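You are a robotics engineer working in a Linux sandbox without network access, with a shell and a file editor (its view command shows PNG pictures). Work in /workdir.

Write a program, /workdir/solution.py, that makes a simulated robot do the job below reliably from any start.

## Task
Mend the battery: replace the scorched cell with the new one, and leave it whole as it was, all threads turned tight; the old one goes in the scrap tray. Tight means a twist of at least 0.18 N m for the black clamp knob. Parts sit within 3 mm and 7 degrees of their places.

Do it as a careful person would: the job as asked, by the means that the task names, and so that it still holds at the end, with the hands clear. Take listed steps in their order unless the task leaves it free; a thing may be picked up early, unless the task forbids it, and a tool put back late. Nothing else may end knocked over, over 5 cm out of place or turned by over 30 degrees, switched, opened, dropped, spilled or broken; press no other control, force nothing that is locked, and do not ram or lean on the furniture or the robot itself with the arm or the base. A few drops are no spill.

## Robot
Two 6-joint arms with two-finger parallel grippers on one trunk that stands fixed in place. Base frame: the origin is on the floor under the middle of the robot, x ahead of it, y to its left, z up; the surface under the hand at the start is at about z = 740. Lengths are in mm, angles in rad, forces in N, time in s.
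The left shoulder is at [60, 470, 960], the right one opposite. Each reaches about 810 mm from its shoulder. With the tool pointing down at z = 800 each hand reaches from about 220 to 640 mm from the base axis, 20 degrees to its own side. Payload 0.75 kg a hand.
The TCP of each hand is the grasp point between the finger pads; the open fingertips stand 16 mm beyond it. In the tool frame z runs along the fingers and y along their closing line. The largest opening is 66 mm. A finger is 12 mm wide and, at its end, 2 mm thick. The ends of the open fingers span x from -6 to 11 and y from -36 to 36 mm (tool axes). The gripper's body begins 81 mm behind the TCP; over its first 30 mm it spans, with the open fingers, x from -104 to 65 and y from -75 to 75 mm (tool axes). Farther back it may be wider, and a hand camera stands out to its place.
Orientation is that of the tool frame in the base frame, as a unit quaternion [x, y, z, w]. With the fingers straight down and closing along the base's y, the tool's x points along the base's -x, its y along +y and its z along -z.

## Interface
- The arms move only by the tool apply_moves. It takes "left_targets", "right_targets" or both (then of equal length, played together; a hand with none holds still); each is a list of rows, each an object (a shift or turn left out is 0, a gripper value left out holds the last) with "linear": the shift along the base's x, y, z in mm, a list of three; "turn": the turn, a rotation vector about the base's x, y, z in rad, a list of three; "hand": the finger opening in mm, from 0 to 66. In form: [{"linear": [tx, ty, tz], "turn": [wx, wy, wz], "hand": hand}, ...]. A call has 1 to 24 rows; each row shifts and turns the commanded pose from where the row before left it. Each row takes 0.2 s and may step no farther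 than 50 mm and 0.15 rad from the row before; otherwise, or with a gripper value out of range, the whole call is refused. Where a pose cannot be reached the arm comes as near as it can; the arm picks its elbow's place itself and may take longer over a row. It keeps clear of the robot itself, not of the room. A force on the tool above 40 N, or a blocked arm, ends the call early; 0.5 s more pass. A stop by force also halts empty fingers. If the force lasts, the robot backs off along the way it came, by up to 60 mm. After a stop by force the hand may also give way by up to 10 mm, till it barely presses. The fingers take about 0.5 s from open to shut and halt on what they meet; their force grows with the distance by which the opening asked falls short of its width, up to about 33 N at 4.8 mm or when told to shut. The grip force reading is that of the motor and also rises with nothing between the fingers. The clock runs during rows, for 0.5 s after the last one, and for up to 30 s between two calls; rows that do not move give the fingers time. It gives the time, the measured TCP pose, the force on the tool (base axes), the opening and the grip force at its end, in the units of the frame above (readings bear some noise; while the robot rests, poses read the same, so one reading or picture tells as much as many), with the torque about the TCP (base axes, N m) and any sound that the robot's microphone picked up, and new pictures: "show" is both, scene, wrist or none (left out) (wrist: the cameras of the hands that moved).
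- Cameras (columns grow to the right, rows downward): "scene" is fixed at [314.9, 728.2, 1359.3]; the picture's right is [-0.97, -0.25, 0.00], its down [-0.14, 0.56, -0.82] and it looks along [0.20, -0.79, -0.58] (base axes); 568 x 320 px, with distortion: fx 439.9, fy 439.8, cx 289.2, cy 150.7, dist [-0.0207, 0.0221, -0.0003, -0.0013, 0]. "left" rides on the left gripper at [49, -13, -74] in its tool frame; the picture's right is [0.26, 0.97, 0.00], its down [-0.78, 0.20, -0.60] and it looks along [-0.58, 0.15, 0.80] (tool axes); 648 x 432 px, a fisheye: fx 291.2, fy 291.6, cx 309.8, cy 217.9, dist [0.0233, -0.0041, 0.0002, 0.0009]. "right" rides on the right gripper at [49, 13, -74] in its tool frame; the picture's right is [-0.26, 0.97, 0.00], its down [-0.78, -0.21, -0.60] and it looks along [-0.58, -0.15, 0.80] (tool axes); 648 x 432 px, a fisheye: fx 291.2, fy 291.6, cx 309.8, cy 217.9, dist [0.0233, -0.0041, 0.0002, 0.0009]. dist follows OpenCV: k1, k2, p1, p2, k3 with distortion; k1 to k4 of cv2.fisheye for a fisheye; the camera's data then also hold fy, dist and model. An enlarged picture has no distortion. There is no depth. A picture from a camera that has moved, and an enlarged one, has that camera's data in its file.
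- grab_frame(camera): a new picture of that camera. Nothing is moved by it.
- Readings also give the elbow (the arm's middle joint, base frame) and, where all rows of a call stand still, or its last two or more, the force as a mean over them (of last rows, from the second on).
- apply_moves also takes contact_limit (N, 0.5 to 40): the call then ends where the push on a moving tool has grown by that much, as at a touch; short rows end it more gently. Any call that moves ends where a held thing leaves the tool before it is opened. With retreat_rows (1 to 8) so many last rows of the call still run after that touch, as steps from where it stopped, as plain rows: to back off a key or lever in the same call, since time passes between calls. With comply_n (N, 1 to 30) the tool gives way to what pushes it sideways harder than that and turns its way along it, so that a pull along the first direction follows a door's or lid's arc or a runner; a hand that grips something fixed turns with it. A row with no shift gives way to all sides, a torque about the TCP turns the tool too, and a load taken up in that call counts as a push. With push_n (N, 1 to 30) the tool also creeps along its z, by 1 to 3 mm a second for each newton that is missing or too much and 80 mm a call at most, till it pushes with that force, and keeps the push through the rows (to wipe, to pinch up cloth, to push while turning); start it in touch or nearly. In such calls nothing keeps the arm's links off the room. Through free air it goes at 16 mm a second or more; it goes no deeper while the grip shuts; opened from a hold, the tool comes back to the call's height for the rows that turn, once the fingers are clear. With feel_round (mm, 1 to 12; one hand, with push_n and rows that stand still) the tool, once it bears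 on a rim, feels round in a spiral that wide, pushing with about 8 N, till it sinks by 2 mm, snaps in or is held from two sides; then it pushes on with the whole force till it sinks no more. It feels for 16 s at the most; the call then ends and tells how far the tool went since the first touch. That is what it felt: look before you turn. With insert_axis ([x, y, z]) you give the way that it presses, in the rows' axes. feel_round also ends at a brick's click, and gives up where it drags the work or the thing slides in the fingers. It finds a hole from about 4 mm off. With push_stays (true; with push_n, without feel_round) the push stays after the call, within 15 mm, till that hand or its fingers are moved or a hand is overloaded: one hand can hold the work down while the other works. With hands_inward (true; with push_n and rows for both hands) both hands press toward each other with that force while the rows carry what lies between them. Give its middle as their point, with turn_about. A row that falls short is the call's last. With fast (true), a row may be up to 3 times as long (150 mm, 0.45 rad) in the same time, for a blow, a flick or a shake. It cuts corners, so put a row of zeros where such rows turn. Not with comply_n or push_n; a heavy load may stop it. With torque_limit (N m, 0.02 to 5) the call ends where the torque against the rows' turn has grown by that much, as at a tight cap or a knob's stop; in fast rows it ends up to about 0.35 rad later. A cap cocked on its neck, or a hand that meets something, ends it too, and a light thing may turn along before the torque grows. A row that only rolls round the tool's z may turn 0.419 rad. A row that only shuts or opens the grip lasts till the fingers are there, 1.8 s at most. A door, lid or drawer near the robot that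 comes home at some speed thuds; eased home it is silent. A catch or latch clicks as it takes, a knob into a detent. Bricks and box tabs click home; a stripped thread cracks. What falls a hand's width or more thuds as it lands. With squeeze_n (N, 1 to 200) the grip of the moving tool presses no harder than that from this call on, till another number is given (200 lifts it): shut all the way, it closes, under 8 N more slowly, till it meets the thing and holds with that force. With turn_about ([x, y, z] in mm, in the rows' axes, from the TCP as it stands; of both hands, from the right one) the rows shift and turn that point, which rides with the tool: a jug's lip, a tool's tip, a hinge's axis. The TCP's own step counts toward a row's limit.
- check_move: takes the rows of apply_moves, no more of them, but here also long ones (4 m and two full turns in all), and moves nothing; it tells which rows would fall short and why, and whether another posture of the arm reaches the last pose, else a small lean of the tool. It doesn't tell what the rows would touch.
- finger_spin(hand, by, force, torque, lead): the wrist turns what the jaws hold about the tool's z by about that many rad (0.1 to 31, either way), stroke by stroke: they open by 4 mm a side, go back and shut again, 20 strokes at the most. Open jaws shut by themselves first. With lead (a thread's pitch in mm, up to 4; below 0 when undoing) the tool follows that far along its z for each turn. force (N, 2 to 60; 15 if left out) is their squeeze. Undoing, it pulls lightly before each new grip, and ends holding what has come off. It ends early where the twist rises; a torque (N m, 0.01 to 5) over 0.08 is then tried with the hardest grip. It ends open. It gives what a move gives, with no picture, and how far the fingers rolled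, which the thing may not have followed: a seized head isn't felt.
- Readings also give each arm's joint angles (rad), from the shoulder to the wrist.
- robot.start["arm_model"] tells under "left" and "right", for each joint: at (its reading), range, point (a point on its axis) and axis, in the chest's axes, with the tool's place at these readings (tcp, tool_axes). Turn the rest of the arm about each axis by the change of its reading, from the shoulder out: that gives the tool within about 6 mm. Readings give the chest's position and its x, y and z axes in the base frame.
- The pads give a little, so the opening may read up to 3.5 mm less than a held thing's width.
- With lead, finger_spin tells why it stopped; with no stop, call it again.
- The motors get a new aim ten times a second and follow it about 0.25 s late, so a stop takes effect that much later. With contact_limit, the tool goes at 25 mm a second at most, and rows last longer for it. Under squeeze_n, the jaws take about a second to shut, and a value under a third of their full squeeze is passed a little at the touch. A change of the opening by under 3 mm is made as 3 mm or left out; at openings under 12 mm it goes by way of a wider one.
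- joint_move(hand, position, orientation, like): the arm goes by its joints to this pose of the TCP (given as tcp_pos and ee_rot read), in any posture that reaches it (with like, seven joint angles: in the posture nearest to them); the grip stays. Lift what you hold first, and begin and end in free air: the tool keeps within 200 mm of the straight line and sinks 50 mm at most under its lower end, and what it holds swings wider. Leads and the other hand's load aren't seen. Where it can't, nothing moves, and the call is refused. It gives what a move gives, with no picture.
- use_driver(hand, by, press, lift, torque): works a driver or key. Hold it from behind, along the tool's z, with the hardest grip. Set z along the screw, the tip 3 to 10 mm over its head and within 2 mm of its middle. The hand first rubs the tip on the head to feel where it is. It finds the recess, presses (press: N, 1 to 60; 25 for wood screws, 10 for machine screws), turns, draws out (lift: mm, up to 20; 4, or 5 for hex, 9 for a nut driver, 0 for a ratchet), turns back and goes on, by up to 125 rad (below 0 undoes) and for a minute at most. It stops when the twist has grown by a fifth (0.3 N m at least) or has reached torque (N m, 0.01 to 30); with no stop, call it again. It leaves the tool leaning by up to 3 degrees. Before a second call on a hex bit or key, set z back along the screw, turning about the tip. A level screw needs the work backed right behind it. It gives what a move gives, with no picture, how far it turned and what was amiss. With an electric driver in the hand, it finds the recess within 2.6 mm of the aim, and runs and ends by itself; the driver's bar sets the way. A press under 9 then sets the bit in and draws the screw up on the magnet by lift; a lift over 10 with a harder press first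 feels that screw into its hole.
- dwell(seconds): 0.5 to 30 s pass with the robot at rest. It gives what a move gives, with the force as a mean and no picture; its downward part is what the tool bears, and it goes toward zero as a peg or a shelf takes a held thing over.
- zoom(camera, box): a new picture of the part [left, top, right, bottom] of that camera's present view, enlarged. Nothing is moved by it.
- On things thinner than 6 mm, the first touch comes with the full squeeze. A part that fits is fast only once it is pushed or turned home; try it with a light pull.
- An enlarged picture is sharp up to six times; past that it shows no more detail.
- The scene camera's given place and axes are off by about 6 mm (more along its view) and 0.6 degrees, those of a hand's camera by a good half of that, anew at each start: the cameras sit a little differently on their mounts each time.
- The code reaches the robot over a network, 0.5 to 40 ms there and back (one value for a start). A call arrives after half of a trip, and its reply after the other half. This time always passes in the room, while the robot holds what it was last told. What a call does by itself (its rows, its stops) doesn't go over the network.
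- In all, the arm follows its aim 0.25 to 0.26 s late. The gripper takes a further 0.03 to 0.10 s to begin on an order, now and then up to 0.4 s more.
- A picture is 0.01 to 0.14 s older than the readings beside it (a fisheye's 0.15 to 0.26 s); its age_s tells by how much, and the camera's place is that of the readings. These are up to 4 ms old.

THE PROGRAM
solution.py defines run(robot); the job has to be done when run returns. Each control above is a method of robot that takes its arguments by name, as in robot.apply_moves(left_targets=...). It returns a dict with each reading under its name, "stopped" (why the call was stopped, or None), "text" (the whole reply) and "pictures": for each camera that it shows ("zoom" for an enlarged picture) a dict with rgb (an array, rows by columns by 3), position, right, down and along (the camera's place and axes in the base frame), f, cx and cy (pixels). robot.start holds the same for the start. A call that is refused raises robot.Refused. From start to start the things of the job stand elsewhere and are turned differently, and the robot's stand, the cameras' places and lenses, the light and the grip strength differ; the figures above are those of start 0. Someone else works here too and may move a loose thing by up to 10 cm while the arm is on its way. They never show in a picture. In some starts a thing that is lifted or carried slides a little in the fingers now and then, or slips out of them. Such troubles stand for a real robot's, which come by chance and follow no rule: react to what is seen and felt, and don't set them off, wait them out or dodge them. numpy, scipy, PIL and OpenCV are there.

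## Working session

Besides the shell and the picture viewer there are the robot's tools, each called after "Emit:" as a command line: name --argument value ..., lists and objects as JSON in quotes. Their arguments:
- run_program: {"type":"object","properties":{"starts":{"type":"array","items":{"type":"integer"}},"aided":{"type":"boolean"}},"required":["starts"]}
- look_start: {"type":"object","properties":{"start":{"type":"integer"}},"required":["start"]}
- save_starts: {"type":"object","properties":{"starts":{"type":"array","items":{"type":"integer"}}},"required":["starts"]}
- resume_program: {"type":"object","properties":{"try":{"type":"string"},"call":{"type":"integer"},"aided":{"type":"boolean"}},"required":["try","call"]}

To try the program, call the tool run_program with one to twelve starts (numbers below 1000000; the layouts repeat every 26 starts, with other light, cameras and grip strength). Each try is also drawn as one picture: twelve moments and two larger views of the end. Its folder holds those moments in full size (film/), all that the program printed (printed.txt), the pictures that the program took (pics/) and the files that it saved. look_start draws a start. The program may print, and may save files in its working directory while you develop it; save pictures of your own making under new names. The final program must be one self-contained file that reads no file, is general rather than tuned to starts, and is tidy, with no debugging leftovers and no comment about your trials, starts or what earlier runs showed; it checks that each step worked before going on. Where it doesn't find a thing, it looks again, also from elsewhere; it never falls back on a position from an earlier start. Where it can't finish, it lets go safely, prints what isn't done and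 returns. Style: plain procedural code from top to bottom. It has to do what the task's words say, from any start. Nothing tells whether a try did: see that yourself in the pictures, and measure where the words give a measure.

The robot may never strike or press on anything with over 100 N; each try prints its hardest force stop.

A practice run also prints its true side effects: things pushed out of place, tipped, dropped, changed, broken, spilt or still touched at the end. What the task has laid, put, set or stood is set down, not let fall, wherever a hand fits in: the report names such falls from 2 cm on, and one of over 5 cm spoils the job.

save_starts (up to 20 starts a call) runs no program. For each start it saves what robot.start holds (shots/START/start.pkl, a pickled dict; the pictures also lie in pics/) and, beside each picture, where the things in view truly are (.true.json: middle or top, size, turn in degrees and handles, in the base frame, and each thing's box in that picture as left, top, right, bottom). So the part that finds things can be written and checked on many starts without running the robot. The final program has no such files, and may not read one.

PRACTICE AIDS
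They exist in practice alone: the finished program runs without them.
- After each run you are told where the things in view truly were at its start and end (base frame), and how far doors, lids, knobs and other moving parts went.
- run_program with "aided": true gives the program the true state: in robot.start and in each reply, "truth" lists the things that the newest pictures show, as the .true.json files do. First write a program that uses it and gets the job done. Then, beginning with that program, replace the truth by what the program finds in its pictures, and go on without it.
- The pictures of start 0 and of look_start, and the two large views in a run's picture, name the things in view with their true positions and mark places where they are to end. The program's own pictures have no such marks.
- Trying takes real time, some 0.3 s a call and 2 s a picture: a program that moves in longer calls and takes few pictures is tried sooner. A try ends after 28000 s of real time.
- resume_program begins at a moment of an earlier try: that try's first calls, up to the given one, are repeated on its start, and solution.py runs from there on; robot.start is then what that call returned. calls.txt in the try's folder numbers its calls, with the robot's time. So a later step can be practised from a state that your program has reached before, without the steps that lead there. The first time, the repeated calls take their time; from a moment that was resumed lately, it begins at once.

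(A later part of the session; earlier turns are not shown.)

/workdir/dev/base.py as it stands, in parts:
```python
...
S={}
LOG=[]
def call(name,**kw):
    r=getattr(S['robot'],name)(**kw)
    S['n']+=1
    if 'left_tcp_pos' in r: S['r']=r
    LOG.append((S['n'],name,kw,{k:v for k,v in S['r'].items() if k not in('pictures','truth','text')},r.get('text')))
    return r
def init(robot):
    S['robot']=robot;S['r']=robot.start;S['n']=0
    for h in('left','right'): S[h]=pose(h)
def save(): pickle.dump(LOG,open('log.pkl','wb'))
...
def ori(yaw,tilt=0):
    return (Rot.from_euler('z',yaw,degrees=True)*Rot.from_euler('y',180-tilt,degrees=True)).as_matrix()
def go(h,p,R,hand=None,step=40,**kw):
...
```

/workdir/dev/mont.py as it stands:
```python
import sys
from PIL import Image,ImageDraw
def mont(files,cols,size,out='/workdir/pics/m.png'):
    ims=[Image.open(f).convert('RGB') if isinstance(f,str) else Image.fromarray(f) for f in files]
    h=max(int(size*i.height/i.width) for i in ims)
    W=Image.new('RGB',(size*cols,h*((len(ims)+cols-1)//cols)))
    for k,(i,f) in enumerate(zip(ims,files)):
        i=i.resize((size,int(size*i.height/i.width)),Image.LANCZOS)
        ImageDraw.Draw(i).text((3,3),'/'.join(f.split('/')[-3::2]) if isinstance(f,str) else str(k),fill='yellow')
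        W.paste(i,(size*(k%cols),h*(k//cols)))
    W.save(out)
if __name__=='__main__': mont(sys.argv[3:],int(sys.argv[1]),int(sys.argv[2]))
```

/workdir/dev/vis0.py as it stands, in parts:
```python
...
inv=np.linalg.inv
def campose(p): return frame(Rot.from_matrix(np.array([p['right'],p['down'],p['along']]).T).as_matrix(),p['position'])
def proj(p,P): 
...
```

```bash
cd /workdir; cat > dev/p1_geom.py <<'E'
# ---------------------------------------------------------------- frames

def frame(R=np.eye(3), p=(0, 0, 0)):
    T = np.eye(4)
    T[:3, :3], T[:3, 3] = R, p
    return T


def shift(x, y, z):
    return frame(p=(x, y, z))


def turn(axis, degrees):
    return frame(Rot.from_euler(axis, degrees, degrees=True).as_matrix())


def carry(T, points):
    return np.asarray(points, float) @ T[:3, :3].T + T[:3, 3]


def rotvec(T):
    return Rot.from_matrix(T[:3, :3]).as_rotvec()


def nudged(T, move, spin=(0, 0, 0)):
    """T shifted, and turned about its own origin, both in the outer frame's axes."""
    return frame(Rot.from_rotvec(spin).as_matrix() @ T[:3, :3], T[:3, 3] + move)


def between(A, B):
    """The shift and the turn that take pose A to pose B."""
    return B[:3, 3] - A[:3, 3], rotvec(B[:3, :3] @ A[:3, :3].T)


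def unit(v):
    return v / np.maximum(norm(v, axis=-1, keepdims=True), 1e-9)


def wrap(degrees, period=360):
    return (degrees + period / 2) % period - period / 2


def heading(v):
    return np.degrees(np.arctan2(v[1], v[0]))


def ahead(degrees):
    return np.array([np.cos(np.radians(degrees)), np.sin(np.radians(degrees)), 0])


def swing(a, b):
    """The shortest turn that takes direction a to direction b."""
    cross = np.cross(a, b)
    return unit(cross) * np.arctan2(norm(cross), np.dot(a, b))


def lean(T):
    return np.degrees(np.arccos(np.clip(T[2, 2], -1, 1)))


E
cat > dev/p2_fit.py <<'E'
# ---------------------------------------------------------------- fitting shapes to the edges in a picture

def project(pic, points):
    """Pixels of points given in the camera's frame."""
    return points[..., :2] / np.maximum(points[..., 2:], 1.0) * pic["f"] + [pic["cx"], pic["cy"]]


def rays(pic, pixels):
    flat = (np.asarray(pixels, float) - [pic["cx"], pic["cy"]]) / pic["f"]
    return np.concatenate([flat, np.ones_like(flat[..., :1])], -1)


def hidden(shape, points, eye):
    """Which points lie behind or inside the shape's solids, seen from the eye."""
    ray = eye - points
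    ray[np.abs(ray) < 1e-6] = 1e-6
    out = np.zeros(len(points), bool)
    for kind, x, y, size, z0, z1 in shape:
        if kind == "ring":
            continue
        half = np.broadcast_to(size, 2) - 0.15
        a = (np.r_[[x, y] - half, z0 + 0.15] - points) / ray
        b = (np.r_[[x, y] + half, z1 - 0.15] - points) / ray
        enter, leave = np.minimum(a, b).max(1), np.maximum(a, b).min(1)
        if kind == "rod":
            off, flat = points[:, :2] - [x, y], ray[:, :2]
            square = (flat ** 2).sum(1)
            middle = -(off * flat).sum(1) / square
            chord = np.sqrt(np.maximum(middle ** 2 - ((off ** 2).sum(1) - half[0] ** 2) / square, 0))
            enter, leave = np.maximum(enter, middle - chord), np.minimum(leave, middle + chord)
        out |= leave > np.maximum(enter, 0)
    return out


def outline(shape, eye, step):
    """Points and tangents along those edges of a shape that show from the eye."""
    points, tangents = [], []
    for kind, x, y, size, z0, z1 in shape:
        if kind == "box":
            corners = [(x + i * size[0], y + j * size[1]) for i, j in ((-1, -1), (1, -1), (1, 1), (-1, 1))]
            lines = [((*corners[k - 1], z), (*corners[k], z)) for k in range(4) for z in (z0, z1)]
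            lines += [((*c, z0), (*c, z1)) for c in corners]
        else:
            a = np.linspace(0, 2 * np.pi, max(12, int(2 * np.pi * size / step)), endpoint=False)
            for z in {z0, z1}:
                points.append(np.c_[x + size * np.cos(a), y + size * np.sin(a), z + 0 * a])
                tangents.append(np.c_[-np.sin(a), np.cos(a), 0 * a])
            to_eye = eye[:2] - [x, y]
            lines = []
            if kind == "rod" and norm(to_eye) > 1.05 * size:
                for side in (-1, 1):
                    c = [x, y] + size * ahead(heading(to_eye) + side * np.degrees(np.arccos(size / norm(to_eye))))[:2]
                    lines.append(((*c, z0), (*c, z1)))
        for a, b in np.array(lines, float).reshape(-1, 2, 3):
            n = int(norm(b - a) / step)
            points.append(a + (b - a) * np.linspace(0, 1, n + 2)[1:-1, None])
            tangents.append(np.tile(unit(b - a), (n, 1)))
    points, tangents = np.concatenate(points), np.concatenate(tangents)
    seen = ~hidden(shape, points, eye) & (norm(np.cross(tangents, unit(eye - points)), axis=1) > 0.2)
    return points[seen], tangents[seen]


def edge_points(pic, shape, T, step):
    """The outline's points that the picture shows, with their pixels and the normals there."""
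    points, tangents = outline(shape, inv(T)[:3, 3], step)
    pixels = project(pic, carry(T, points))
    along = unit(project(pic, carry(T, points + 0.1 * tangents)) - pixels)
    rows, cols = pic["blind"].shape
    seen = (pixels > 4).all(1) & (pixels < [cols - 5, rows - 5]).all(1)
    seen[seen] = ~pic["blind"][pixels[seen, 1].astype(int), pixels[seen, 0].astype(int)]
    return points[seen], pixels[seen], np.c_[-along[seen, 1], along[seen, 0]]


def edge_hits(pic, pixels, normals, reach):
    """Offsets along each normal of the four sharpest edges within reach, and their weights."""
    s = np.arange(-reach - 5, reach + 6.0)
    profile = 0
    for aside in (-2, -1, 0, 1, 2):
        grid = pixels[:, None] + s[None, :, None] * normals[:, None] + aside * (normals[:, ::-1] * [1, -1])[:, None]
        profile = profile + cv2.remap(pic["tone"], grid.astype(np.float32), None, cv2.INTER_LINEAR,
                                      borderMode=cv2.BORDER_REPLICATE) / 5
    slope = norm(profile[:, 2:] - profile[:, :-2], axis=2) / 2
    here, before, after = slope[:, 4:-4], slope[:, 3:-5], slope[:, 5:-3]
    sharp = here - np.minimum(slope[:, :-8], slope[:, 8:])
    sharp = np.where((here >= before) & (here > after), sharp, 0)
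    exact = s[5:-5] + 0.5 * (before - after) / np.minimum(before - 2 * here + after, -1e-6)
    best = np.argsort(-sharp, axis=1)[:, :4]
    weight = np.clip((np.take_along_axis(sharp, best, 1) - 0.7) / 2.5, 0, 1)
    return np.where(weight > 0, np.take_along_axis(exact, best, 1), 0), weight


def likely_shifts(pic, pixels, normals, reach):
    """The picture shifts, up to reach, under which an outline lies best on edges that run its way."""
    if "ridges" not in pic:
        small = cv2.resize(pic["tone"], None, fx=0.5, fy=0.5, interpolation=cv2.INTER_AREA)
        small = small - cv2.GaussianBlur(small, (0, 0), 2.5)
        gx, gy = cv2.Sobel(small, -1, 1, 0) / 8, cv2.Sobel(small, -1, 0, 1) / 8
        pic["ridges"] = []
        for a in np.arange(8) * np.pi / 8:
            across = norm(gx * np.cos(a) + gy * np.sin(a), axis=2) - 1.5 * norm(gy * np.cos(a) - gx * np.sin(a), axis=2)
            ridge = cv2.dilate(np.clip(across / 3, 0, 1).astype(np.float32), np.ones((3, 3)))
            ridge[pic["blind"][::2, ::2]] = 0.2
            pic["ridges"].append(cv2.GaussianBlur(ridge, (0, 0), 1.2))
    r = int(reach / 2) + 1
    ridges = [np.pad(ridge, r, constant_values=0.2) for ridge in pic["ridges"]]
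    ways = np.round(np.arctan2(normals[:, 1], normals[:, 0]) * 8 / np.pi).astype(int) % 8
    total = sum(ridges[k][y:y + 2 * r + 1, x:x + 2 * r + 1] for k, (x, y) in zip(ways, (pixels / 2).astype(int)))
    ys, xs = np.nonzero((total == cv2.dilate(total, np.ones((5, 5)))) & (total > 0.8 * total.max()))
    order = np.argsort(-total[ys, xs])[:3]
    return 2.0 * (np.c_[xs, ys][order] - r)


def settle(pic, shape, T, guess, doubt, step):
    """Pulls a pose onto the nearest edges. Gives the pose and the share of the outline that lies on edges."""
    stiff = 1 / np.r_[[doubt[0]] * 3, np.radians([doubt[1], doubt[1], doubt[2]])] ** 2
    share = 0.0
    for reach, widths in ((14, (7, 6, 5, 4)), (9, (3.5, 3, 2.5, 2)), (5, (1.6, 1.3, 1, 0.8))):
        points, pixels, normals = edge_points(pic, shape, T, step)
        if len(points) < 20:
            return T, 0.0
        offsets, weights = edge_hits(pic, pixels, normals, reach)
        every = np.arange(len(points))
        for width in widths:
            seen = carry(T, points)
            miss = offsets - ((project(pic, seen) - pixels) * normals).sum(1)[:, None]
            pull = weights / (1 + (miss / width) ** 2) ** 2
            pick = pull.argmax(1)
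            miss, pull = miss[every, pick], pull[every, pick]
            grad = np.c_[normals, -(normals * seen[:, :2]).sum(1) / seen[:, 2]] * pic["f"] / seen[:, 2:] @ T[:3, :3]
            J = np.c_[grad, np.cross(points, grad)]
            back = inv(T) @ guess
            weighted = J.T * pull / (2 * width) ** 2
            change = np.linalg.solve(weighted @ J + np.diag(stiff), weighted @ miss + stiff * np.r_[back[:3, 3], rotvec(back)])
            T = T @ frame(Rot.from_rotvec(change[3:]).as_matrix(), change[:3])
        share = np.mean(np.minimum(2 * weights[every, pick], 1) * (np.abs(miss) < 1.5))
    return T, share


def fit(pic, shape, guesses, reach, doubt):
    """A shape's pose in the camera's frame, and how well it fits.

    reach is how far to search (pixels); doubt is that of a guess: place (mm), lean and turn (degrees).
    """
    best = guesses[0], 0.0
    for guess in guesses:
        step = max(5 * guess[2, 3] / pic["f"], 0.8)
        _, pixels, normals = edge_points(pic, shape, guess, step)
        if len(pixels) < 20:
            continue
        for move in [np.zeros(2), *likely_shifts(pic, pixels, normals, reach)]:
            start = shift(*move * guess[2, 3] / pic["f"], 0) @ guess
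            found = settle(pic, shape, start, guess, doubt, step)
            if found[1] > best[1]:
                best = found
    return best


E
cat > dev/head.py <<'E'
import numpy as np, cv2, json, pickle
from numpy.linalg import inv, norm
from scipy.spatial.transform import Rotation as Rot
from PIL import Image
np.set_printoptions(precision=2,suppress=True,linewidth=170)
exec(open('/workdir/dev/p1_geom.py').read());exec(open('/workdir/dev/p2_fit.py').read())
from mont import mont
def load(f):
    p=json.load(open(f.replace('.png','.json')));p['rgb']=np.array(Image.open(f).convert('RGB'))
    p['tone']=cv2.GaussianBlur((255*((p['rgb']+8.)/263)**0.6).astype(np.float32),(0,0),0.8)
    p['blind']=np.zeros(p['rgb'].shape[:2],bool)
    p['cam']=frame(Rot.from_matrix(np.array([p['right'],p['down'],p['along']]).T).as_matrix(),p['position'])
    return p
def draw(p,items,k=2):
    im=cv2.resize((255*(p['rgb']/255.)**0.7).astype(np.uint8),None,fx=k,fy=k,interpolation=cv2.INTER_CUBIC)
    for shape,T,col in items:
        _,px,_=edge_points(p,shape,T,1.5)
        for u in px: cv2.circle(im,tuple(np.round(((u+.5)*k-.5)*16).astype(int)),20,col,-1,cv2.LINE_AA,4)
    return im
E
cat > /tmp/a.py <<'E'
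import sys,time; sys.path.insert(0,'dev')
from head import *
def model(d):
    px,py,pz,n,nz,cz,l,l0,kr,k0,k1,c,cr=d
    return [('box',0,0,(px,py),0,pz),('box',0,0,(n,n),pz,nz),('box',0,0,(c,c),nz,cz),('box',0,0,(l,l),l0,84),('rod',0,0,kr,k0,k1)]+[('rod',14*i,14*j,cr,cz,l0) for i in(-1,1) for j in(-1,1)]
d=np.array([38.3,59,4.3,35.3,17.7,28,28,70,14,88,100,28,9])
O=shift(470,105,740);ims=[];V=[]
for n in '019 022 026 029 033 036 040 043 047 050'.split():
    p=load(f'runs/004_start2/pics/{n}_zoom.png');t=time.time()
    T,s=fit(p,model(d),[inv(p['cam'])@O],60,(15,4,4))
    C=O@inv(T);mv,w=between(p['cam'],C)
    print(n,round(s,2),mv,np.degrees(w),round(time.time()-t,2));V.append([p,T])
    ims.append(draw(p,[(model(d),T,(255,255,0))])[100:1100,150:1150])
mont([ims[i] for i in (1,4,5,6)],2,800)
pickle.dump(V,open('/tmp/V.pkl','wb'))
E
python3 /tmp/a.py
```

```text
019 0.74 [ 6.   -4.83  4.48] [ 1.38 -0.05 -0.76] 0.14
022 0.6 [ 6.02 -5.28  3.76] [ 1.53  0.3  -0.26] 0.13
026 0.81 [-0.46 -5.72  3.27] [ 1.68 -1.42 -0.87] 0.13
029 0.79 [-1.96 -5.43  4.33] [ 1.51 -1.66 -0.8 ] 0.12
033 0.54 [ 2.93 -1.64  2.81] [ 0.42 -0.48 -1.08] 0.12
036 0.69 [-0.16 -5.82  5.17] [ 0.86 -0.93 -1.  ] 0.13
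040 0.74 [-2.11 -5.02  5.14] [ 0.99 -0.74 -1.39] 0.13
043 0.77 [-2.93 -3.14  5.24] [ 1.39 -0.99 -1.33] 0.12
047 0.7 [-2.53 -1.71  4.4 ] [ 1.68 -1.29 -0.96] 0.12
050 0.87 [ 0.64 -3.8   5.2 ] [ 1.48 -1.06 -1.15] 0.1
```

View /workdir/pics/m.png

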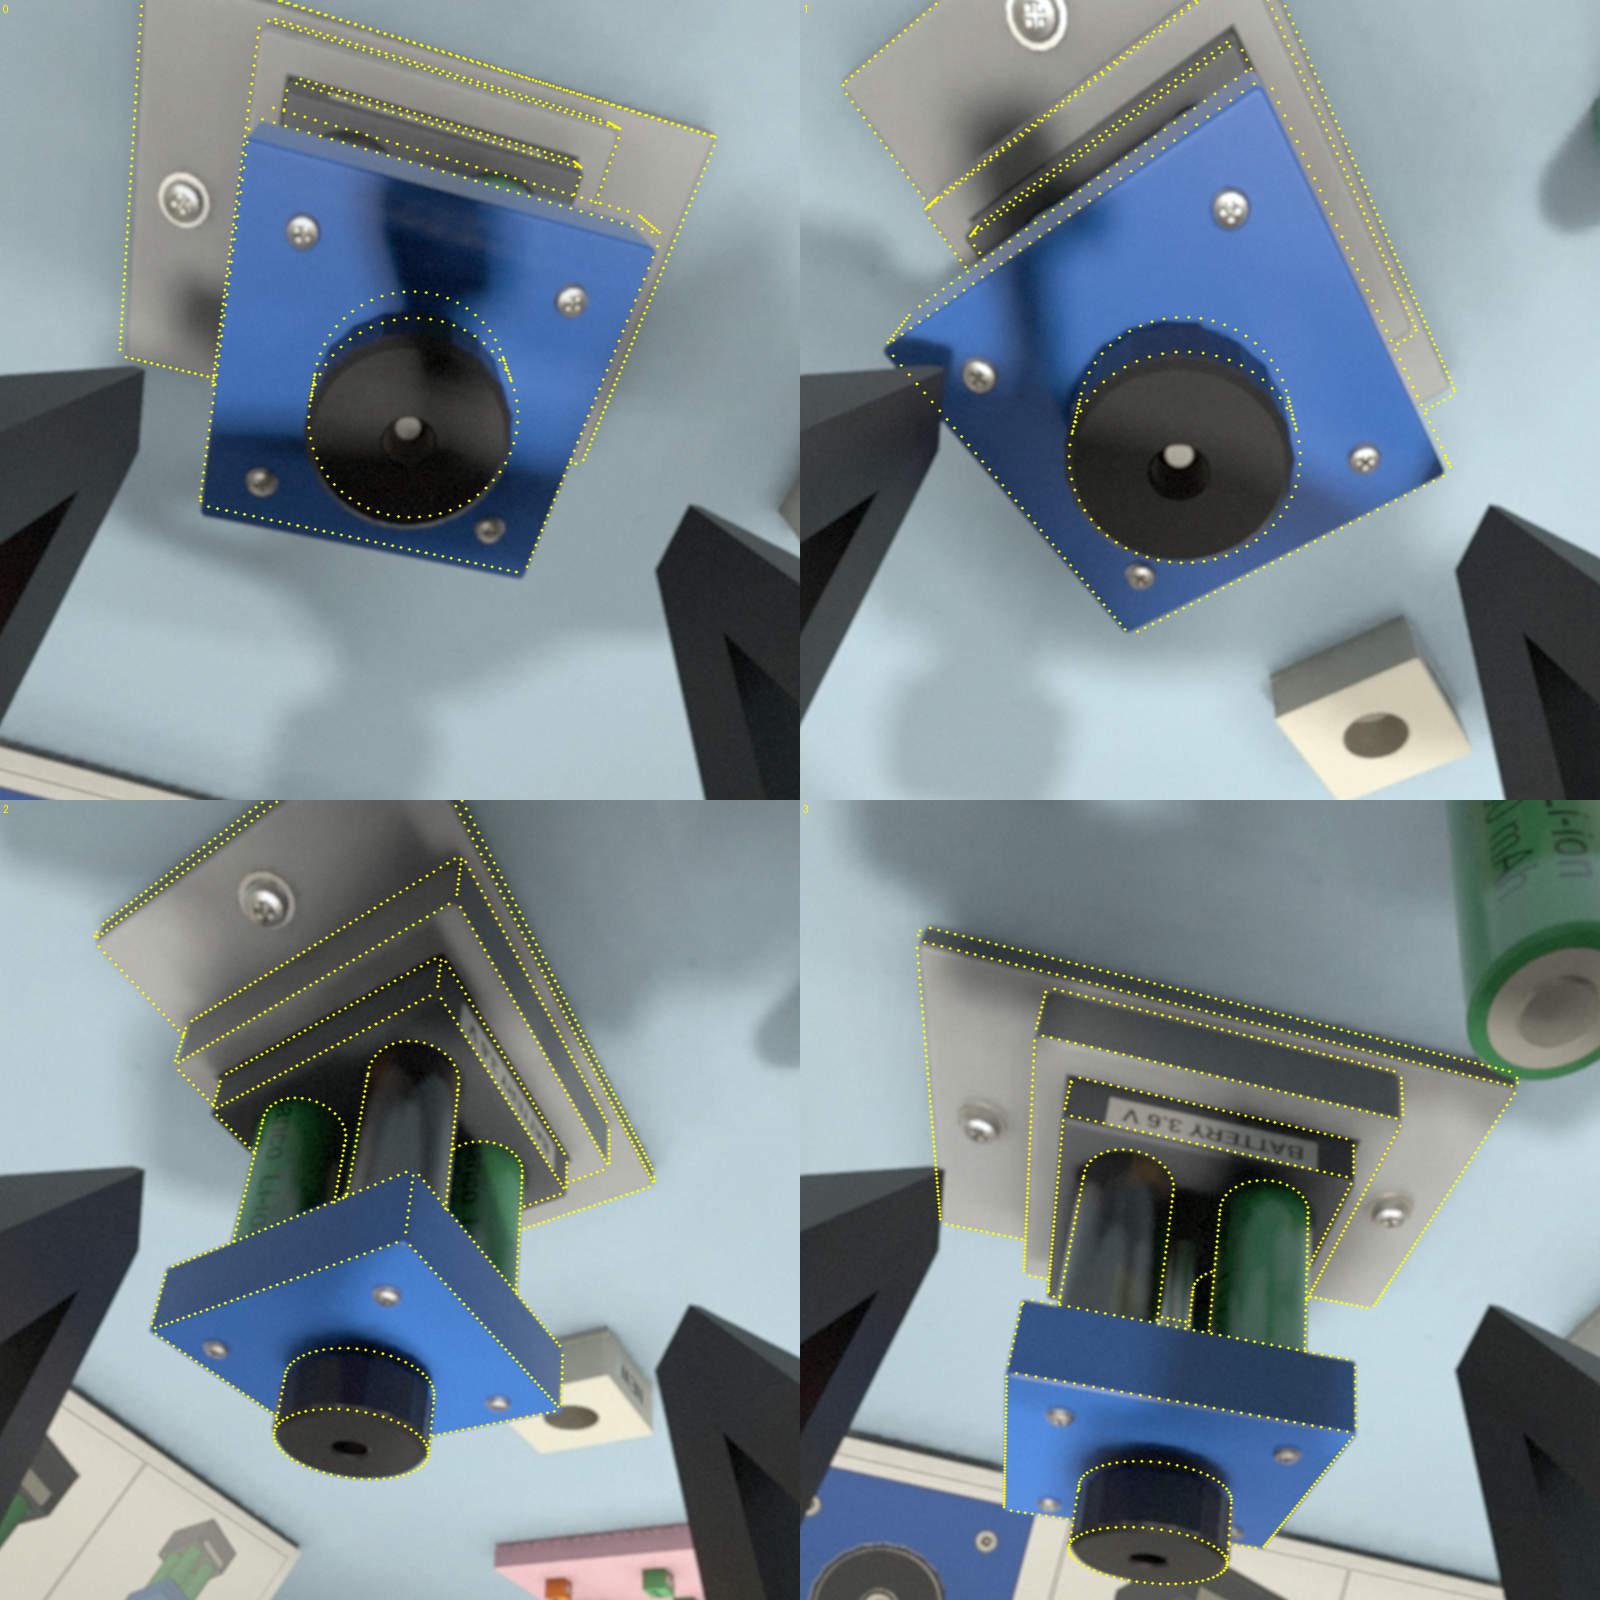

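```bash
cd /workdir; python3 - <<'E'
s=open('dev/p2_fit.py').read()
s=s.replace("""            if found[1] > best[1]:
                best = found
    return best
""","""            if found[1] > best[1]:
                best = found
    top = max(part[5] for part in shape)
    for size in (doubt[1], doubt[1] / 2):
        base = best[0]
        step = max(5 * base[2, 3] / pic["f"], 0.8)
        for z, axis, sign in product((top, 0), "xy", (-1, 1)):
            start = base @ shift(0, 0, z) @ turn(axis, sign * size) @ shift(0, 0, -z)
            found = settle(pic, shape, start, base, doubt, step)
            if found[1] > best[1] + 0.02:
                best = found
    return best
""").replace("pull / (2 * width) ** 2","pull / (1.5 + 0.5 * width) ** 2")
open('dev/p2_fit.py','w').write(s)
E
sed -i '1a from itertools import product' dev/head.py
cat >> dev/head.py <<'E'
def refine_dims(model,d,V,free=None,iters=4,focal=False,verbose=True):
    from scipy.optimize import least_squares
    d=np.array(d,float);free=list(range(len(d))) if free is None else free
    def nrm(s):
        k,x,y,sz,z0,z1=s;sz=np.broadcast_to(sz,2);return np.array([x,y,z0]),np.array([sz[0],sz[1],max(z1-z0,1e-3)])
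    for it in range(iters):
        D=[]
        for p,T in V:
            sh=model(d);eye=inv(T)[:3,3];P,px,nr=edge_points(p,sh,T,1.2)
            own=np.zeros(len(P),int);dist=np.full(len(P),1e9)
            for i,s in enumerate(sh):
                Q,_=outline([s],eye,1.2)
                if len(Q)==0: continue
                e=norm(P[:,None]-Q[None],axis=2).min(1);own[e<dist]=i;dist=np.minimum(dist,e)
            o,w=edge_hits(p,px,nr,5);k=(w/(1+(o/2.5)**2)).argmax(1);e=np.arange(len(P));o=o[e,k];w=w[e,k]
            N=np.array([nrm(s) for s in sh]);D.append(((P-N[own,0])/N[own,1],own,px+o[:,None]*nr,nr,w))
        def res(x):
            dd=d.copy();dd[free]=x[:len(free)];N=np.array([nrm(s) for s in model(dd)]);out=[(dd-d)*0.3]
            for i,((p,T),(U,own,q,nr,w)) in enumerate(zip(V,D)):
                y=x[len(free)+6*i:][:6];TT=T@frame(Rot.from_rotvec(y[3:]/100).as_matrix(),y[:3])
                pp=dict(p,f=p['f']*(1+x[-1]/100*focal),cx=p['cx']+x[-2]*focal,cy=p['cy']+x[-3]*focal)
                out.append(((project(pp,carry(TT,U*N[own,1]+N[own,0]))-q)*nr).sum(1)*w)
            return np.concatenate(out)
        s=least_squares(res,np.r_[d[free],np.zeros(6*len(V)+3)],loss='cauchy',f_scale=0.5,max_nfev=25)
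        d[free]=s.x[:len(free)]
        for i,v in enumerate(V):
            y=s.x[len(free)+6*i:][:6];v[1]=v[1]@frame(Rot.from_rotvec(y[3:]/100).as_matrix(),y[:3])
        if verbose: print(d,s.x[-3:]*focal,np.median(abs(s.fun[s.fun!=0])).round(3))
    return d
E
cat > /tmp/a.py <<'E'
import sys,time; sys.path.insert(0,'dev')
from head import *
def model(d):
    px,py,pz,n,nz,cz,l,l0,kr,k0,k1,c,cr,z0=d
    return [('box',0,0,(px,py),z0,pz),('box',0,0,(n,n),pz,nz),('box',0,0,(c,c),nz,cz),('box',0,0,(l,l),l0,84),('rod',0,0,kr,k0,k1)]+[('rod',14*i,14*j,cr,cz,l0) for i in(-1,1) for j in(-1,1)]
d=np.array([38.3,59,4.3,35.3,17.7,28,28,70,14,88,100,28,9,0])
O=shift(470,105,740);ims=[];V=[]
for n in '019 022 026 029 033 036 040 043 047 050'.split():
    p=load(f'runs/004_start2/pics/{n}_zoom.png');t=time.time()
    T,s=fit(p,model(d),[inv(p['cam'])@O],60,(15,4,4));V.append([p,T])
d=refine_dims(model,d,V,free=[0,1,2,3,4,5,7,8,9,10,11,12,13],iters=3)
for p,T in V:
    T,s=settle(p,model(d),T,T,(15,4,4),1.2)
    C=O@inv(T);mv,w=between(p['cam'],C)
    print(round(s,2),mv,np.degrees(w))
d=refine_dims(model,d,V,free=[0,1,2,3,4,5,7,8,9,10,11,12,13],iters=1,focal=True)
E
python3 /tmp/a.py
```

```text
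[38.22 58.47  5.18 35.1  17.72 29.01 28.   70.03 13.98 89.15 98.92 28.07  9.33 -0.12] [-0. -0. -0.] 0.403
[38.14 58.26  5.52 35.02 17.94 29.25 28.   70.08 13.99 89.44 98.76 28.06  9.38  0.28] [-0. -0.  0.] 0.368
[38.14 58.22  5.54 35.02 17.96 29.27 28.   70.09 13.99 89.47 98.75 28.06  9.38  0.34] [-0. -0. -0.] 0.354
0.87 [ 2.31 -4.33  3.31] [ 1.22 -0.75 -0.76]
0.7 [21.25 -4.33  6.25] [ 1.36  4.7  -0.92]
0.81 [-0.88 -4.93  2.87] [ 1.33 -1.62 -0.89]
0.84 [-2.02 -4.54  3.87] [ 1.11 -1.72 -0.87]
0.68 [ 2.31 11.01  5.94] [-3.14 -0.55 -0.67]
0.87 [-0.07 -5.59  3.9 ] [ 1.1  -1.15 -1.02]
0.85 [-1.8  -4.54  4.17] [ 1.04 -1.   -1.6 ]
0.87 [-2.52 -3.06  4.08] [ 1.17 -1.23 -1.41]
0.81 [-2.22 -1.71  4.32] [ 1.65 -1.34 -1.11]
0.89 [-0.14 -3.15  3.6 ] [ 1.2  -1.38 -1.12]
[38.05 58.08  5.68 34.95 18.05 29.34 28.   70.1  14.   89.5  98.77 28.02  9.37  0.49] [ 2.09 -1.58  0.56] 0.354
```

```bash
cd /workdir; cat > /tmp/a.py <<'E'
import sys,time; sys.path.insert(0,'dev')
from head import *
ims=[]
for n,x0 in [('004',50),('004',420),('008',130),('008',380),('011',200),('014',220)]:
    p=load(f'runs/004_start2/pics/{n}_zoom.png')
    im=(255*(p['rgb'][240:500,x0:x0+220]/255.)**0.45).astype(np.uint8)
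    ims.append(cv2.resize(im,None,fx=2,fy=2,interpolation=cv2.INTER_CUBIC))
mont(ims,3,440)
print(p['f'],p['cx'],p['cy'])
E
python3 /tmp/a.py
```

```text
543.0 323.2 422.3
```

View /workdir/pics/m.png

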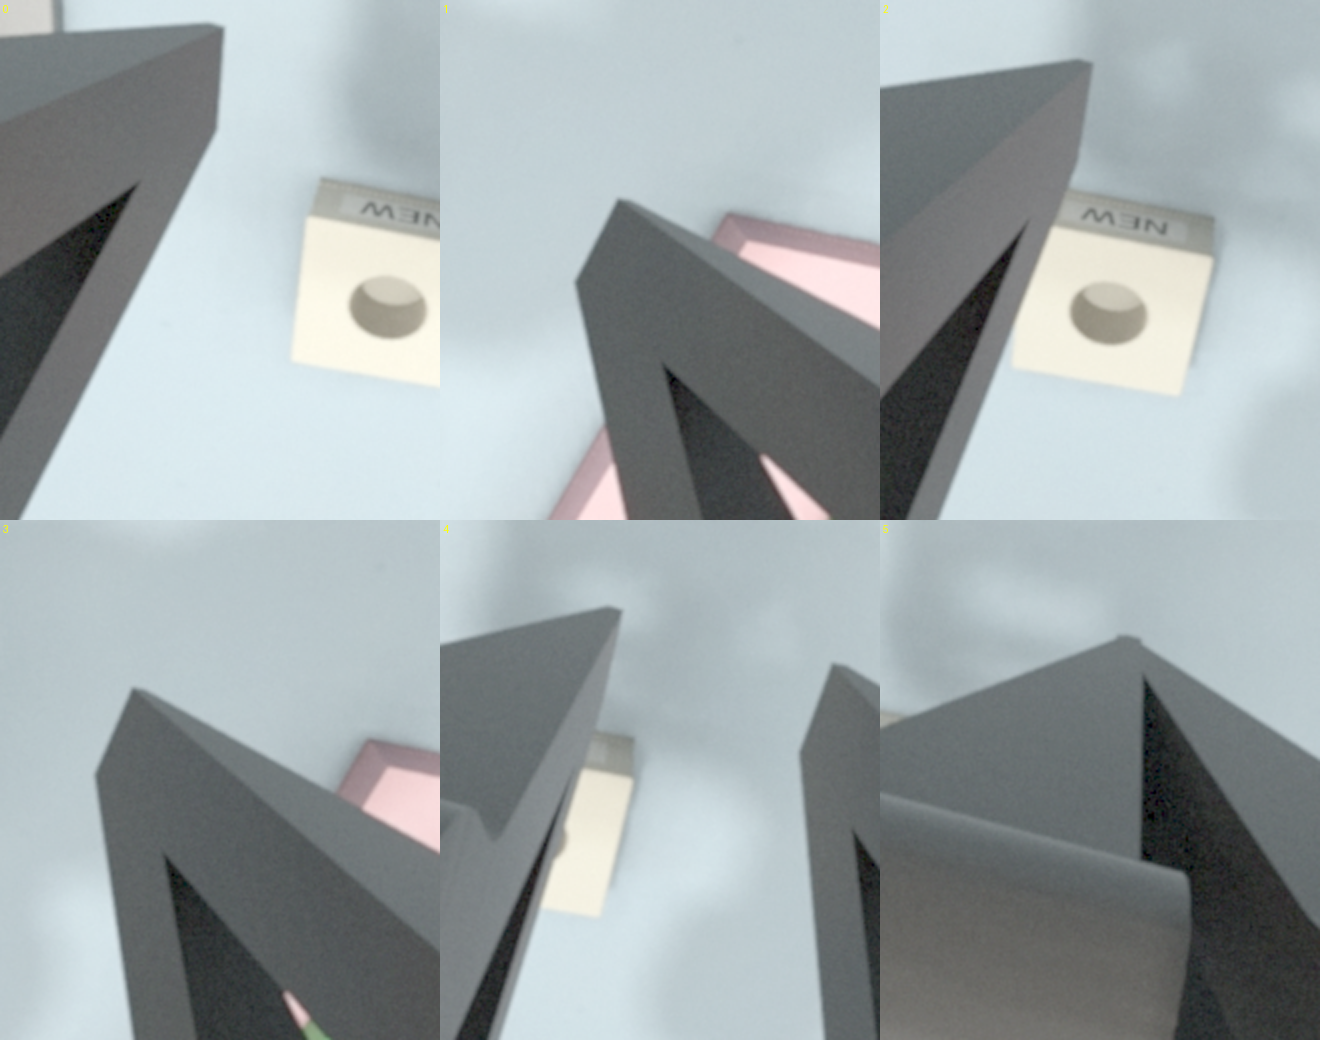

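```bash
cd /workdir; cat > /tmp/a.py <<'E'
import sys,time; sys.path.insert(0,'dev')
from head import *
from scipy.optimize import least_squares
L=pickle.load(open('runs/004_start2/log.pkl','rb'))
r=L[3][3];p=load('runs/004_start2/pics/004_zoom.png')
tool=frame(Rot.from_quat(r['left_ee_rot']).as_matrix(),r['left_tcp_pos']);M=inv(tool)@p['cam'];print(M)
x0=[50,420,130,380,200]
D=[(0,-1,66,dict(n=(224,27),f=(217,130),a=(139,181),fe=(20,519),oe=(0,38),ne=(0,124),o=(208,23))),(1,1,66,dict(n=(618,198),f=(576,281),a=(663,362),fe=(625,519),oe=(879,329),ne=(879,384))),
(2,-1,40,dict(n=(1093,63),f=(1078,160),a=(1028,220),fe=(938,519),oe=(880,88),ne=(880,245),o=(1080,59))),(3,1,40,dict(n=(133,687),f=(95,775),a=(163,851),fe=(134,1039),oe=(439,861),ne=(439,953))),
(4,-1,20,dict(n=(623,610),oe=(440,645))),(4,1,20,dict(n=(833,663),f=(800,752),a=(853,828),fe=(826,1039)))]
def res(x):
    C=inv(nudged(M,x[:3],np.radians(x[3:6])));hw,dz,g,ax,az,sf,sn,so,th=x[6:];out=list(x[3:6]/0.35*.5)
    for k,s,w,d in D:
        y=s*(w/2+g)
        P=dict(n=[hw,y,16+dz],f=[-hw,y,16-dz],a=[ax,y,az],o=[hw,y+s*th,16+dz])
        for key,u in d.items():
            u=(np.array(u)-[440*(k%3),520*(k//3)]+.5)/2-.5+[x0[k],240]
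            if key in P: out+=list(project(p,carry(C,P[key]))-u)
            else:
                a=np.array(P[key[0]]);b=a+20*np.array({'fe':[-sf,0,-1],'ne':[sn,0,-1],'oe':[sn,s*so,-1]}[key])
                a,b=project(p,carry(C,[a,b]));t=unit(b-a);out.append(t[0]*(u-a)[1]-t[1]*(u-a)[0])
    return np.array(out)
s=least_squares(res,np.r_[np.zeros(6),6,0,0,0,0,.3,.3,.3,2]);print(s.x.round(3).tolist(),s.fun.std())
E
python3 /tmp/a.py
```

```text
[[  0.26  -0.77  -0.58  49.06]
 [  0.97   0.21   0.15 -12.53]
 [  0.    -0.6    0.8  -73.77]
 [  0.     0.     0.     1.  ]]
[-2.154, 2.138, -10.14, 2.058, 0.0, 1.185, 5.255, -0.097, 1.536, 1.757, -8.403, 0.123, 0.257, 0.248, 1.401] 2.2991121179622738
```

```bash
cd /workdir; cat >> /tmp/a.py <<'E'
print(s.fun.round(1))
for k,sg,w,d in D:
    o=[]
    for key in 'nfo':
        if key in d:
            u=(np.array(d[key])-[440*(k%3),520*(k//3)]+.5)/2-.5+[x0[k],240]
            v=M[:3,:3]@rays(p,u);o.append((M[:3,3]+v*(16-M[2,3])/v[2])[:2])
    print(w,o)
u=(np.array([1129,636])-[880,520]+.5)/2-.5+[220,240];v=M[:3,:3]@rays(p,u);print((M[:3,3]+v*(16-M[2,3])/v[2]))
print([(l[0],l[3]['left_width']) for l in L[:13]])
E
python3 /tmp/a.py | tail -13
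```

```text
 [  0.    -0.6    0.8  -73.77]
 [  0.     0.     0.     1.  ]]
[-2.154, 2.138, -10.14, 2.058, 0.0, 1.185, 5.255, -0.097, 1.536, 1.757, -8.403, 0.123, 0.257, 0.248, 1.401] 2.2991121179622738
[ 2.9  0.   1.7  2.8  1.1  3.1 -0.1  1.5 -1.  -2.7  0.1 -4.1  3.3  1.3 -1.  -0.5 -1.6  0.3  1.8  2.1  3.4  0.7  2.1 -3.2 -0.1 -2.8 -0.   0.3 -1.6  2.9  0.5  4.  -4.
  0.1  0.7  0.1  1.2 -0.2 -0.4  1.2 -1.4  2.6 -1.9 -6.8 -1.1  1.4  2.7  0.4  3.2  0.7 -2.6 -0.3 -5.7]
66 [array([ 11.56, -30.56]), array([  2.03, -30.38]), array([ 11.56, -31.88])]
66 [array([11.8 , 32.84]), array([ 2.47, 32.98])]
40 [array([ 11.67, -18.  ]), array([  2.35, -17.83]), array([ 11.74, -19.13])]
40 [array([11.77, 20.44]), array([ 2.21, 20.51])]
20 [array([11.72, -8.38])]
20 [array([11.68, 10.88]), array([ 2.27, 10.91])]
[11.77  1.17 16.  ]
[(1, 66.0), (2, 66.0), (3, 66.0), (4, 66.0), (5, 40.0), (6, 40.0), (7, 40.0), (8, 20.0), (9, 20.0), (10, 20.0), (11, 0.0), (12, 0.0), (13, 0.0)]
```

```bash
cd /workdir; python3 - <<'E'
s=open('/tmp/a.py').read().split('print(s.fun.round(1))')[0]
s=s.replace("so,th=x[6:]","so,th,toe,toe2=x[6:]").replace("'fe':[-sf,0,-1],'ne':[sn,0,-1]","'fe':[-sf,s*toe2,-1],'ne':[sn,s*toe,-1]").replace("a=[ax,y,az]","a=[ax,y+s*toe*(16-az),az]").replace(".3,.3,.3,2]",".3,.3,.3,2,0,0]")+"print(s.fun.round(1))"
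open('/tmp/a.py','w').write(s)
E
python3 /tmp/a.py | tail -3
```

```text
[-5.275, -2.226, -3.565, -0.292, 0.007, 0.123, 4.923, 0.017, 0.003, -1.643, -1.49, 0.361, 0.185, 0.467, 1.367, 0.114, 0.099] 0.5822981465003456
[-0.4  0.   0.2  0.6 -0.1 -0.4 -0.5  0.2 -0.1 -0.5  0.2  0.2  0.6 -0.   0.5 -0.3 -0.3  0.2 -0.6  0.5  0.6 -0.9 -1.3  0.3  0.2 -0.7  0.8 -0.  -0.9 -0.1  0.6 -0.  -0.9
  0.3  0.2 -0.2  0.2 -0.6  0.3  0.7 -0.4  2.4  0.6  0.2  0.2  0.5  0.1 -0.5  0.  -0.2  0.1 -0.1 -1. ]
```

```bash
cd /workdir; cat dev/base.py - > solution.py <<'E'
def fk(m,q):
    T=np.eye(4)
    for a,p,d in zip(m['axis'],m['point'],np.array(q)-m['at']):
        R=Rot.from_rotvec(np.array(a)*d).as_matrix();U=np.eye(4);U[:3,:3]=R;U[:3,3]=p-R@p;T=T@U
    U=np.eye(4);U[:3,:3]=Rot.from_matrix(np.array(m['tool_axes']).T).as_matrix();U[:3,3]=m['tcp']
    T=T@U;T[2,3]+=960;return T
def run(robot):
    init(robot);h='left';m=robot.start['arm_model'][h]
    for P in ([470,105,900],[350,250,860]):
        go(h,P,ori(-20,5))
        q0=np.array(S['r'][h+'_joint angles'])
        seq=list(range(0,12))+list(range(12,-12,-1))+list(range(-12,1))+[12,12,12,12,12,0,0,0,0,-12,-12,-12,0,0,0]
        for k in seq:
            q=q0+k*np.array([.002,.002,0,-.004,.004,.004,.004]);T=fk(m,q)
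            go(h,T[:3,3],T[:3,:3]);LOG[-1][2]['q']=q
        for k in range(4):
            call('dwell',seconds=5);LOG[-1][2]['q']=q
    save()
    print('\n'*3000)
E
```

```text
(no output)
```

Emit:
run_program --starts '[2,9]'

```text
start 2: the program ran to its end; ended at 139 s after 138 calls; force stops 0; side effects: none; picture: runs/005_start2/film.png
truly, at the start (base frame, mm): green cell middle [484.0, 119.0, 782.0], turned -90.0 degrees; green cell middle [456.0, 119.0, 782.0], turned -90.0 degrees; new cell middle [380.0, 131.0, 772.0], turned 32.0 degrees; blue contact lid middle [470.0, 105.0, 817.0], turned -90.0 degrees; black clamp knob middle [470.0, 105.0, 832.0], turned -90.0 degrees; scorched cell middle [456.0, 91.0, 782.0], turned -90.0 degrees; scrap top [352.0, -44.0, 744.0], turned 67.0 degrees; scrap tray middle [352.0, -44.0, 754.0], turned 67.0 degrees; battery case middle [470.0, 105.0, 790.0], turned -90.0 degrees; cell stand middle [490.0, 245.0, 750.0], turned -90.0 degrees; brass contact ring middle [520.0, -220.0, 744.0], turned -90.0 degrees; ball bearing middle [485.0, -285.0, 745.0], turned -90.0 degrees; blue blade fuse middle [468.0, 426.0, 758.0], turned -90.0 degrees
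truly, at the end (base frame, mm): green cell middle [484.0, 119.0, 782.0], turned -90.0 degrees; green cell middle [456.0, 119.0, 782.0], turned -90.0 degrees; new cell middle [380.0, 131.0, 772.0], turned 32.0 degrees; blue contact lid middle [470.0, 105.0, 817.0], turned -90.0 degrees; black clamp knob middle [470.0, 105.0, 832.0], turned -90.0 degrees; scorched cell middle [456.0, 91.0, 782.0], turned -90.0 degrees; scrap top [352.0, -44.0, 744.0], turned 67.0 degrees; cell stand middle [490.0, 245.0, 750.0], turned -90.0 degrees; battery case middle [470.0, 105.0, 790.0], turned -90.0 degrees; blue blade fuse middle [468.0, 426.0, 758.0], turned -90.0 degrees; green terminal plug middle [520.0, 426.0, 757.0], turned -90.0 degrees; scrap tray middle [352.0, -44.0, 754.0], turned 67.0 degrees; green terminal plug middle [520.0, 478.0, 757.0], turned 90.0 degrees; orange terminal plug middle [576.0, 426.0, 757.0], turned -90.0 degrees; slotted pad middle [520.0, 478.0, 747.0], turned -90.0 degrees; green terminal plug middle [520.0, 530.0, 757.0], turned -90.0 degrees

start 9: the program ran to its end; ended at 143 s after 138 calls; force stops 0; side effects: none; picture: runs/005_start9/film.png
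truly, at the start (base frame, mm): green cell middle [534.0, 119.0, 782.0], turned -90.0 degrees; green cell middle [534.0, 91.0, 782.0], turned -90.0 degrees; green cell middle [506.0, 119.0, 782.0], turned -90.0 degrees; new cell middle [629.0, 153.0, 772.0], turned 155.0 degrees; blue contact lid middle [520.0, 105.0, 817.0], turned -90.0 degrees; black clamp knob middle [520.0, 105.0, 832.0], turned -90.0 degrees; scorched cell middle [506.0, 91.0, 782.0], turned -90.0 degrees; scrap top [590.0, -62.0, 744.0], turned -70.0 degrees; cell stand middle [540.0, 245.0, 750.0], turned -90.0 degrees; blue blade fuse middle [518.0, 426.0, 758.0], turned -90.0 degrees; battery case middle [520.0, 105.0, 790.0], turned -90.0 degrees; green terminal plug middle [570.0, 426.0, 757.0], turned -90.0 degrees; red blade fuse middle [518.0, 478.0, 758.0], turned -90.0 degrees; scrap tray middle [590.0, -62.0, 754.0], turned -70.0 degrees; orange terminal plug middle [626.0, 426.0, 757.0], turned -90.0 degrees; slotted pad middle [570.0, 478.0, 747.0], turned -90.0 degrees
truly, at the end (base frame, mm): green cell middle [534.0, 119.0, 782.0], turned -90.0 degrees; green cell middle [534.0, 91.0, 782.0], turned -90.0 degrees; green cell middle [506.0, 119.0, 782.0], turned -90.0 degrees; new cell middle [629.0, 153.0, 772.0], turned 155.0 degrees; blue contact lid middle [520.0, 105.0, 817.0], turned -90.0 degrees; black clamp knob middle [520.0, 105.0, 832.0], turned -90.0 degrees; scorched cell middle [506.0, 91.0, 782.0], turned -90.0 degrees; scrap top [590.0, -62.0, 744.0], turned -70.0 degrees; cell stand middle [540.0, 245.0, 750.0], turned -90.0 degrees; battery case middle [520.0, 105.0, 790.0], turned -90.0 degrees; blue blade fuse middle [518.0, 426.0, 758.0], turned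 -90.0 degrees; green terminal plug middle [570.0, 426.0, 757.0], turned -90.0 degrees; red blade fuse middle [518.0, 478.0, 758.0], turned -90.0 degrees; scrap tray middle [590.0, -62.0, 754.0], turned -70.0 degrees; slotted pad middle [570.0, 478.0, 747.0], turned -90.0 degrees; yellow blade fuse middle [518.0, 530.0, 758.0], turned -90.0 degrees
```

```bash
cd /workdir; python3 -c "import matplotlib" ; cat > /tmp/a.py <<'E'
import sys,time; sys.path.insert(0,'dev')
from head import *
sys.path.insert(0,'.');from solution import fk
im=np.full((900,1500,3),255,np.uint8)
for row,s in enumerate((2,9)):
    L=pickle.load(open(f'runs/005_start{s}/log.pkl','rb'));m=pickle.load(open(f'shots/{s}/start.pkl','rb'))['arm_model']['left']
    L=[l for l in L if 'q' in l[2]]
    qc=np.array([l[2]['q'] for l in L]);qa=np.array([l[3]['left_joint angles'] for l in L])
    e=np.array([fk(m,l[3]['left_joint angles'])[:3,3]-l[3]['left_tcp_pos'] for l in L]);print(e.mean(0),e.std(0))
    n=len(L)//2
    for c,j in enumerate((0,1,3,4,5,6)):
      for half,col in ((0,(255,0,0)),(1,(0,0,255))):
        a=qc[half*n:][:n,j];b=qa[half*n:][:n,j];k=100/(abs(a-a[0]).max())
        o=np.array([125+250*c,225+450*row])
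        P=(np.c_[(a-a[0])*k,-(b-a[0])*k*1.5]+o).astype(np.int32);cv2.polylines(im,[P],False,col)
        for u in P: cv2.circle(im,tuple(map(int,u)),2,col,-1)
        cv2.line(im,tuple(map(int,o+[-100,150])),tuple(map(int,o+[100,-150])),(0,0,0))
        d=((b-a)*1000).round().astype(int)
        print(s,half,j,'fwd',d[9:13],'back',d[30:36],'fwd',d[45:49],'steps',d[49:64],'dwell',d[64:])
Image.fromarray(im).save('pics/m.png')
E
python3 /tmp/a.py
```

```text
[0.11 0.04 0.1 ] [0.27 0.3  0.35]
2 0 0 fwd [-9 -8 -8 -8] back [ 0  2  2  1 -1  1] fwd [ -8 -10  -8  -7] steps [-5 -3 -3 -3 -3  2  0  0  0  0 -2 -2 -7 -7 -7] dwell [-5 -5 -5 -5]
2 1 0 fwd [ -9 -11  -6  -8] back [-4 -2  0 -1  1  0] fwd [-10 -10 -10 -10] steps [-13 -13 -13 -13 -13  -2  -2  -2  -2   3   3   2 -10  -9  -9] dwell [-9 -9 -9 -7]
2 0 1 fwd [ -9 -11 -12 -14] back [17 16 16 18 16 17] fwd [-1 -3 -5 -5] steps [-8 -7 -7 -7 -7 17 16 14 14 19 17 15 -9 -7 -7] dwell [-7 -5 -5 -4]
2 1 1 fwd [-14 -14 -16 -17] back [ 4 -1  1  3  5  2] fwd [-16 -18 -17 -19] steps [-22 -20 -20 -20 -20   2   0   0   0   2   2   2 -22 -19 -19] dwell [-17 -17 -15 -15]
2 0 3 fwd [27 31 34 36] back [16 19 15 13 14 19] fwd [25 18 21 21] steps [27 25 25 24 24  9 18 19 19  6 15 15 26 25 25] dwell [21 21 19 19]
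2 1 3 fwd [19 17 20 22] back [ 2  5  1 -1 -3  5] fwd [19 22 17 21] steps [25 25 25 24 24  5  5  7  7  3  3  3 23 17 17] dwell [14 12 12 12]
2 0 4 fwd [6 6 3 3] back [17 11 15 15 19 13] fwd [7 7 6 6] steps [ 5  5  5  5  5 14 13 13 13 17 15 15  4  7  7] dwell [9 9 9 9]
2 1 4 fwd [11  9  5 15] back [14 16 17 21 25 23] fwd [11  7 13  9] steps [10 12 12 12 12 16 14 14 14 17 15 15 11 14 14] dwell [14 14 14 14]
2 0 5 fwd [ -7 -16 -13 -17] back [ -8 -14 -10  -3  -6 -12] fwd [-11  -5 -10  -7] steps [ -8  -7  -7  -7  -7  -2 -11 -11 -11   0  -8  -8  -6  -6  -6] dwell [-6 -6 -6 -6]
2 1 5 fwd [ 2  2  1 -3] back [ 7  4  8 12 14  2] fwd [ 2 -1  4  2] steps [-4 -4 -4 -4 -4  9  7  7  7  8  6  6  0  7  7] dwell [7 7 7 7]
2 0 6 fwd [-13 -10  -9 -11] back [-5 -1  1 -4 -3 -5] fwd [-14  -8  -8 -10] steps [-11 -11 -11 -11 -11   0  -2  -2  -2   1  -4  -4 -10 -10 -10] dwell [-10  -9  -9  -9]
2 1 6 fwd [-13 -17  -7 -15] back [-16 -14 -10 -16 -12 -15] fwd [-16 -16 -20 -19] steps [-22 -20 -20 -20 -20 -10 -12 -12 -12  -9  -9  -9 -23 -23 -23] dwell [-23 -23 -23 -21]
[ 0.02 -0.01  0.08] [0.27 0.24 0.3 ]
9 0 0 fwd [-8 -6 -6 -7] back [5 2 4 4 3 3] fwd [-6 -6 -7 -5] steps [-3 -3 -3 -3 -3  4  4  4  4  1  1  1 -3 -2 -2] dwell [-2 -2  0  0]
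9 1 0 fwd [-5 -4 -6 -8] back [2 4 6 4 3 5] fwd [ -8 -10  -6  -7] steps [ -3  -3  -3  -3  -3   0   0   0   0   2   2   2 -10 -10 -10] dwell [-8 -8 -7 -7]
9 0 1 fwd [-11  -6  -8 -10] back [22 24 23 18 18 20] fwd [-3 -5 -7 -7] steps [-10 -10 -10 -10  -9  15  15  15  14  17  13  13  -9  -7  -7] dwell [-6 -6 -4 -4]
9 1 1 fwd [-21 -20 -18 -20] back [ 0 -1 -1  1 -1  0] fwd [-18 -18 -20 -21] steps [-19 -17 -17 -17 -17   5   4   4   4   0   0   0 -21 -21 -19] dwell [-19 -19 -17 -17]
9 0 3 fwd [26 16 20 24] back [ 6  2  2 13 11  7] fwd [16 19 23 25] steps [24 22 20 20 20  6  6  6  6 12 15 15 21 20 18] dwell [16 14 13 13]
9 1 3 fwd [22 19 16 17] back [ 2  4  3 -1  4  3] fwd [20 17 19 19] steps [17 15 15 15 15 -1  0  0  0  1  3  3 19 19 19] dwell [18 16 14 14]
9 0 4 fwd [-2 -4 -8 -1] back [4 5 5 4 5 7] fwd [ 1 -1 -5 -2] steps [-5 -3 -3 -3 -3  5  3  3  3  9  7  7 -6 -4 -4] dwell [-4 -4 -4 -4]
9 1 4 fwd [-3 -5  0 -1] back [12  2  6 10 12  6] fwd [5 6 1 2] steps [-8 -1 -1 -1 -1 14 12 12 12 13 13 13  2  4  4] dwell [4 4 4 4]
9 0 5 fwd [-15  -5  -9 -17] back [ -8  -4  -1 -15 -13 -10] fwd [ -7 -11 -14 -18] steps [-12 -10 -10 -10 -10  -4  -5  -5  -5 -12 -15 -15 -11  -9  -9] dwell [-9 -7 -7 -7]
9 1 5 fwd [-8 -9 -6 -6] back [ 5  0  2  4 -2  0] fwd [-4 -3 -5 -4] steps [-3 -1 -1 -1 -1  5  5  5  5  2  1  1 -5 -4 -4] dwell [-4 -4 -4 -4]
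9 0 6 fwd [-10  -1  -4  -6] back [1 2 4 3 4 4] fwd [-5 -8 -1 -2] steps [-8 -8 -8 -8 -8  7  5  5  5  5 -1 -1 -7 -5 -5] dwell [-5 -5 -3 -3]
9 1 6 fwd [-5 -4 -6 -8] back [-4  0  4 -4 -2  2] fwd [ -9 -13  -8  -9] steps [  1   2   2   2   2  -5  -7  -7  -7  -5  -5  -5 -14 -14 -14] dwell [-12 -12 -12 -12]Traceback (most recent call last):
  File "<string>", line 1, in <module>
    import matplotlib
ModuleNotFoundError: No module named 'matplotlib'
```

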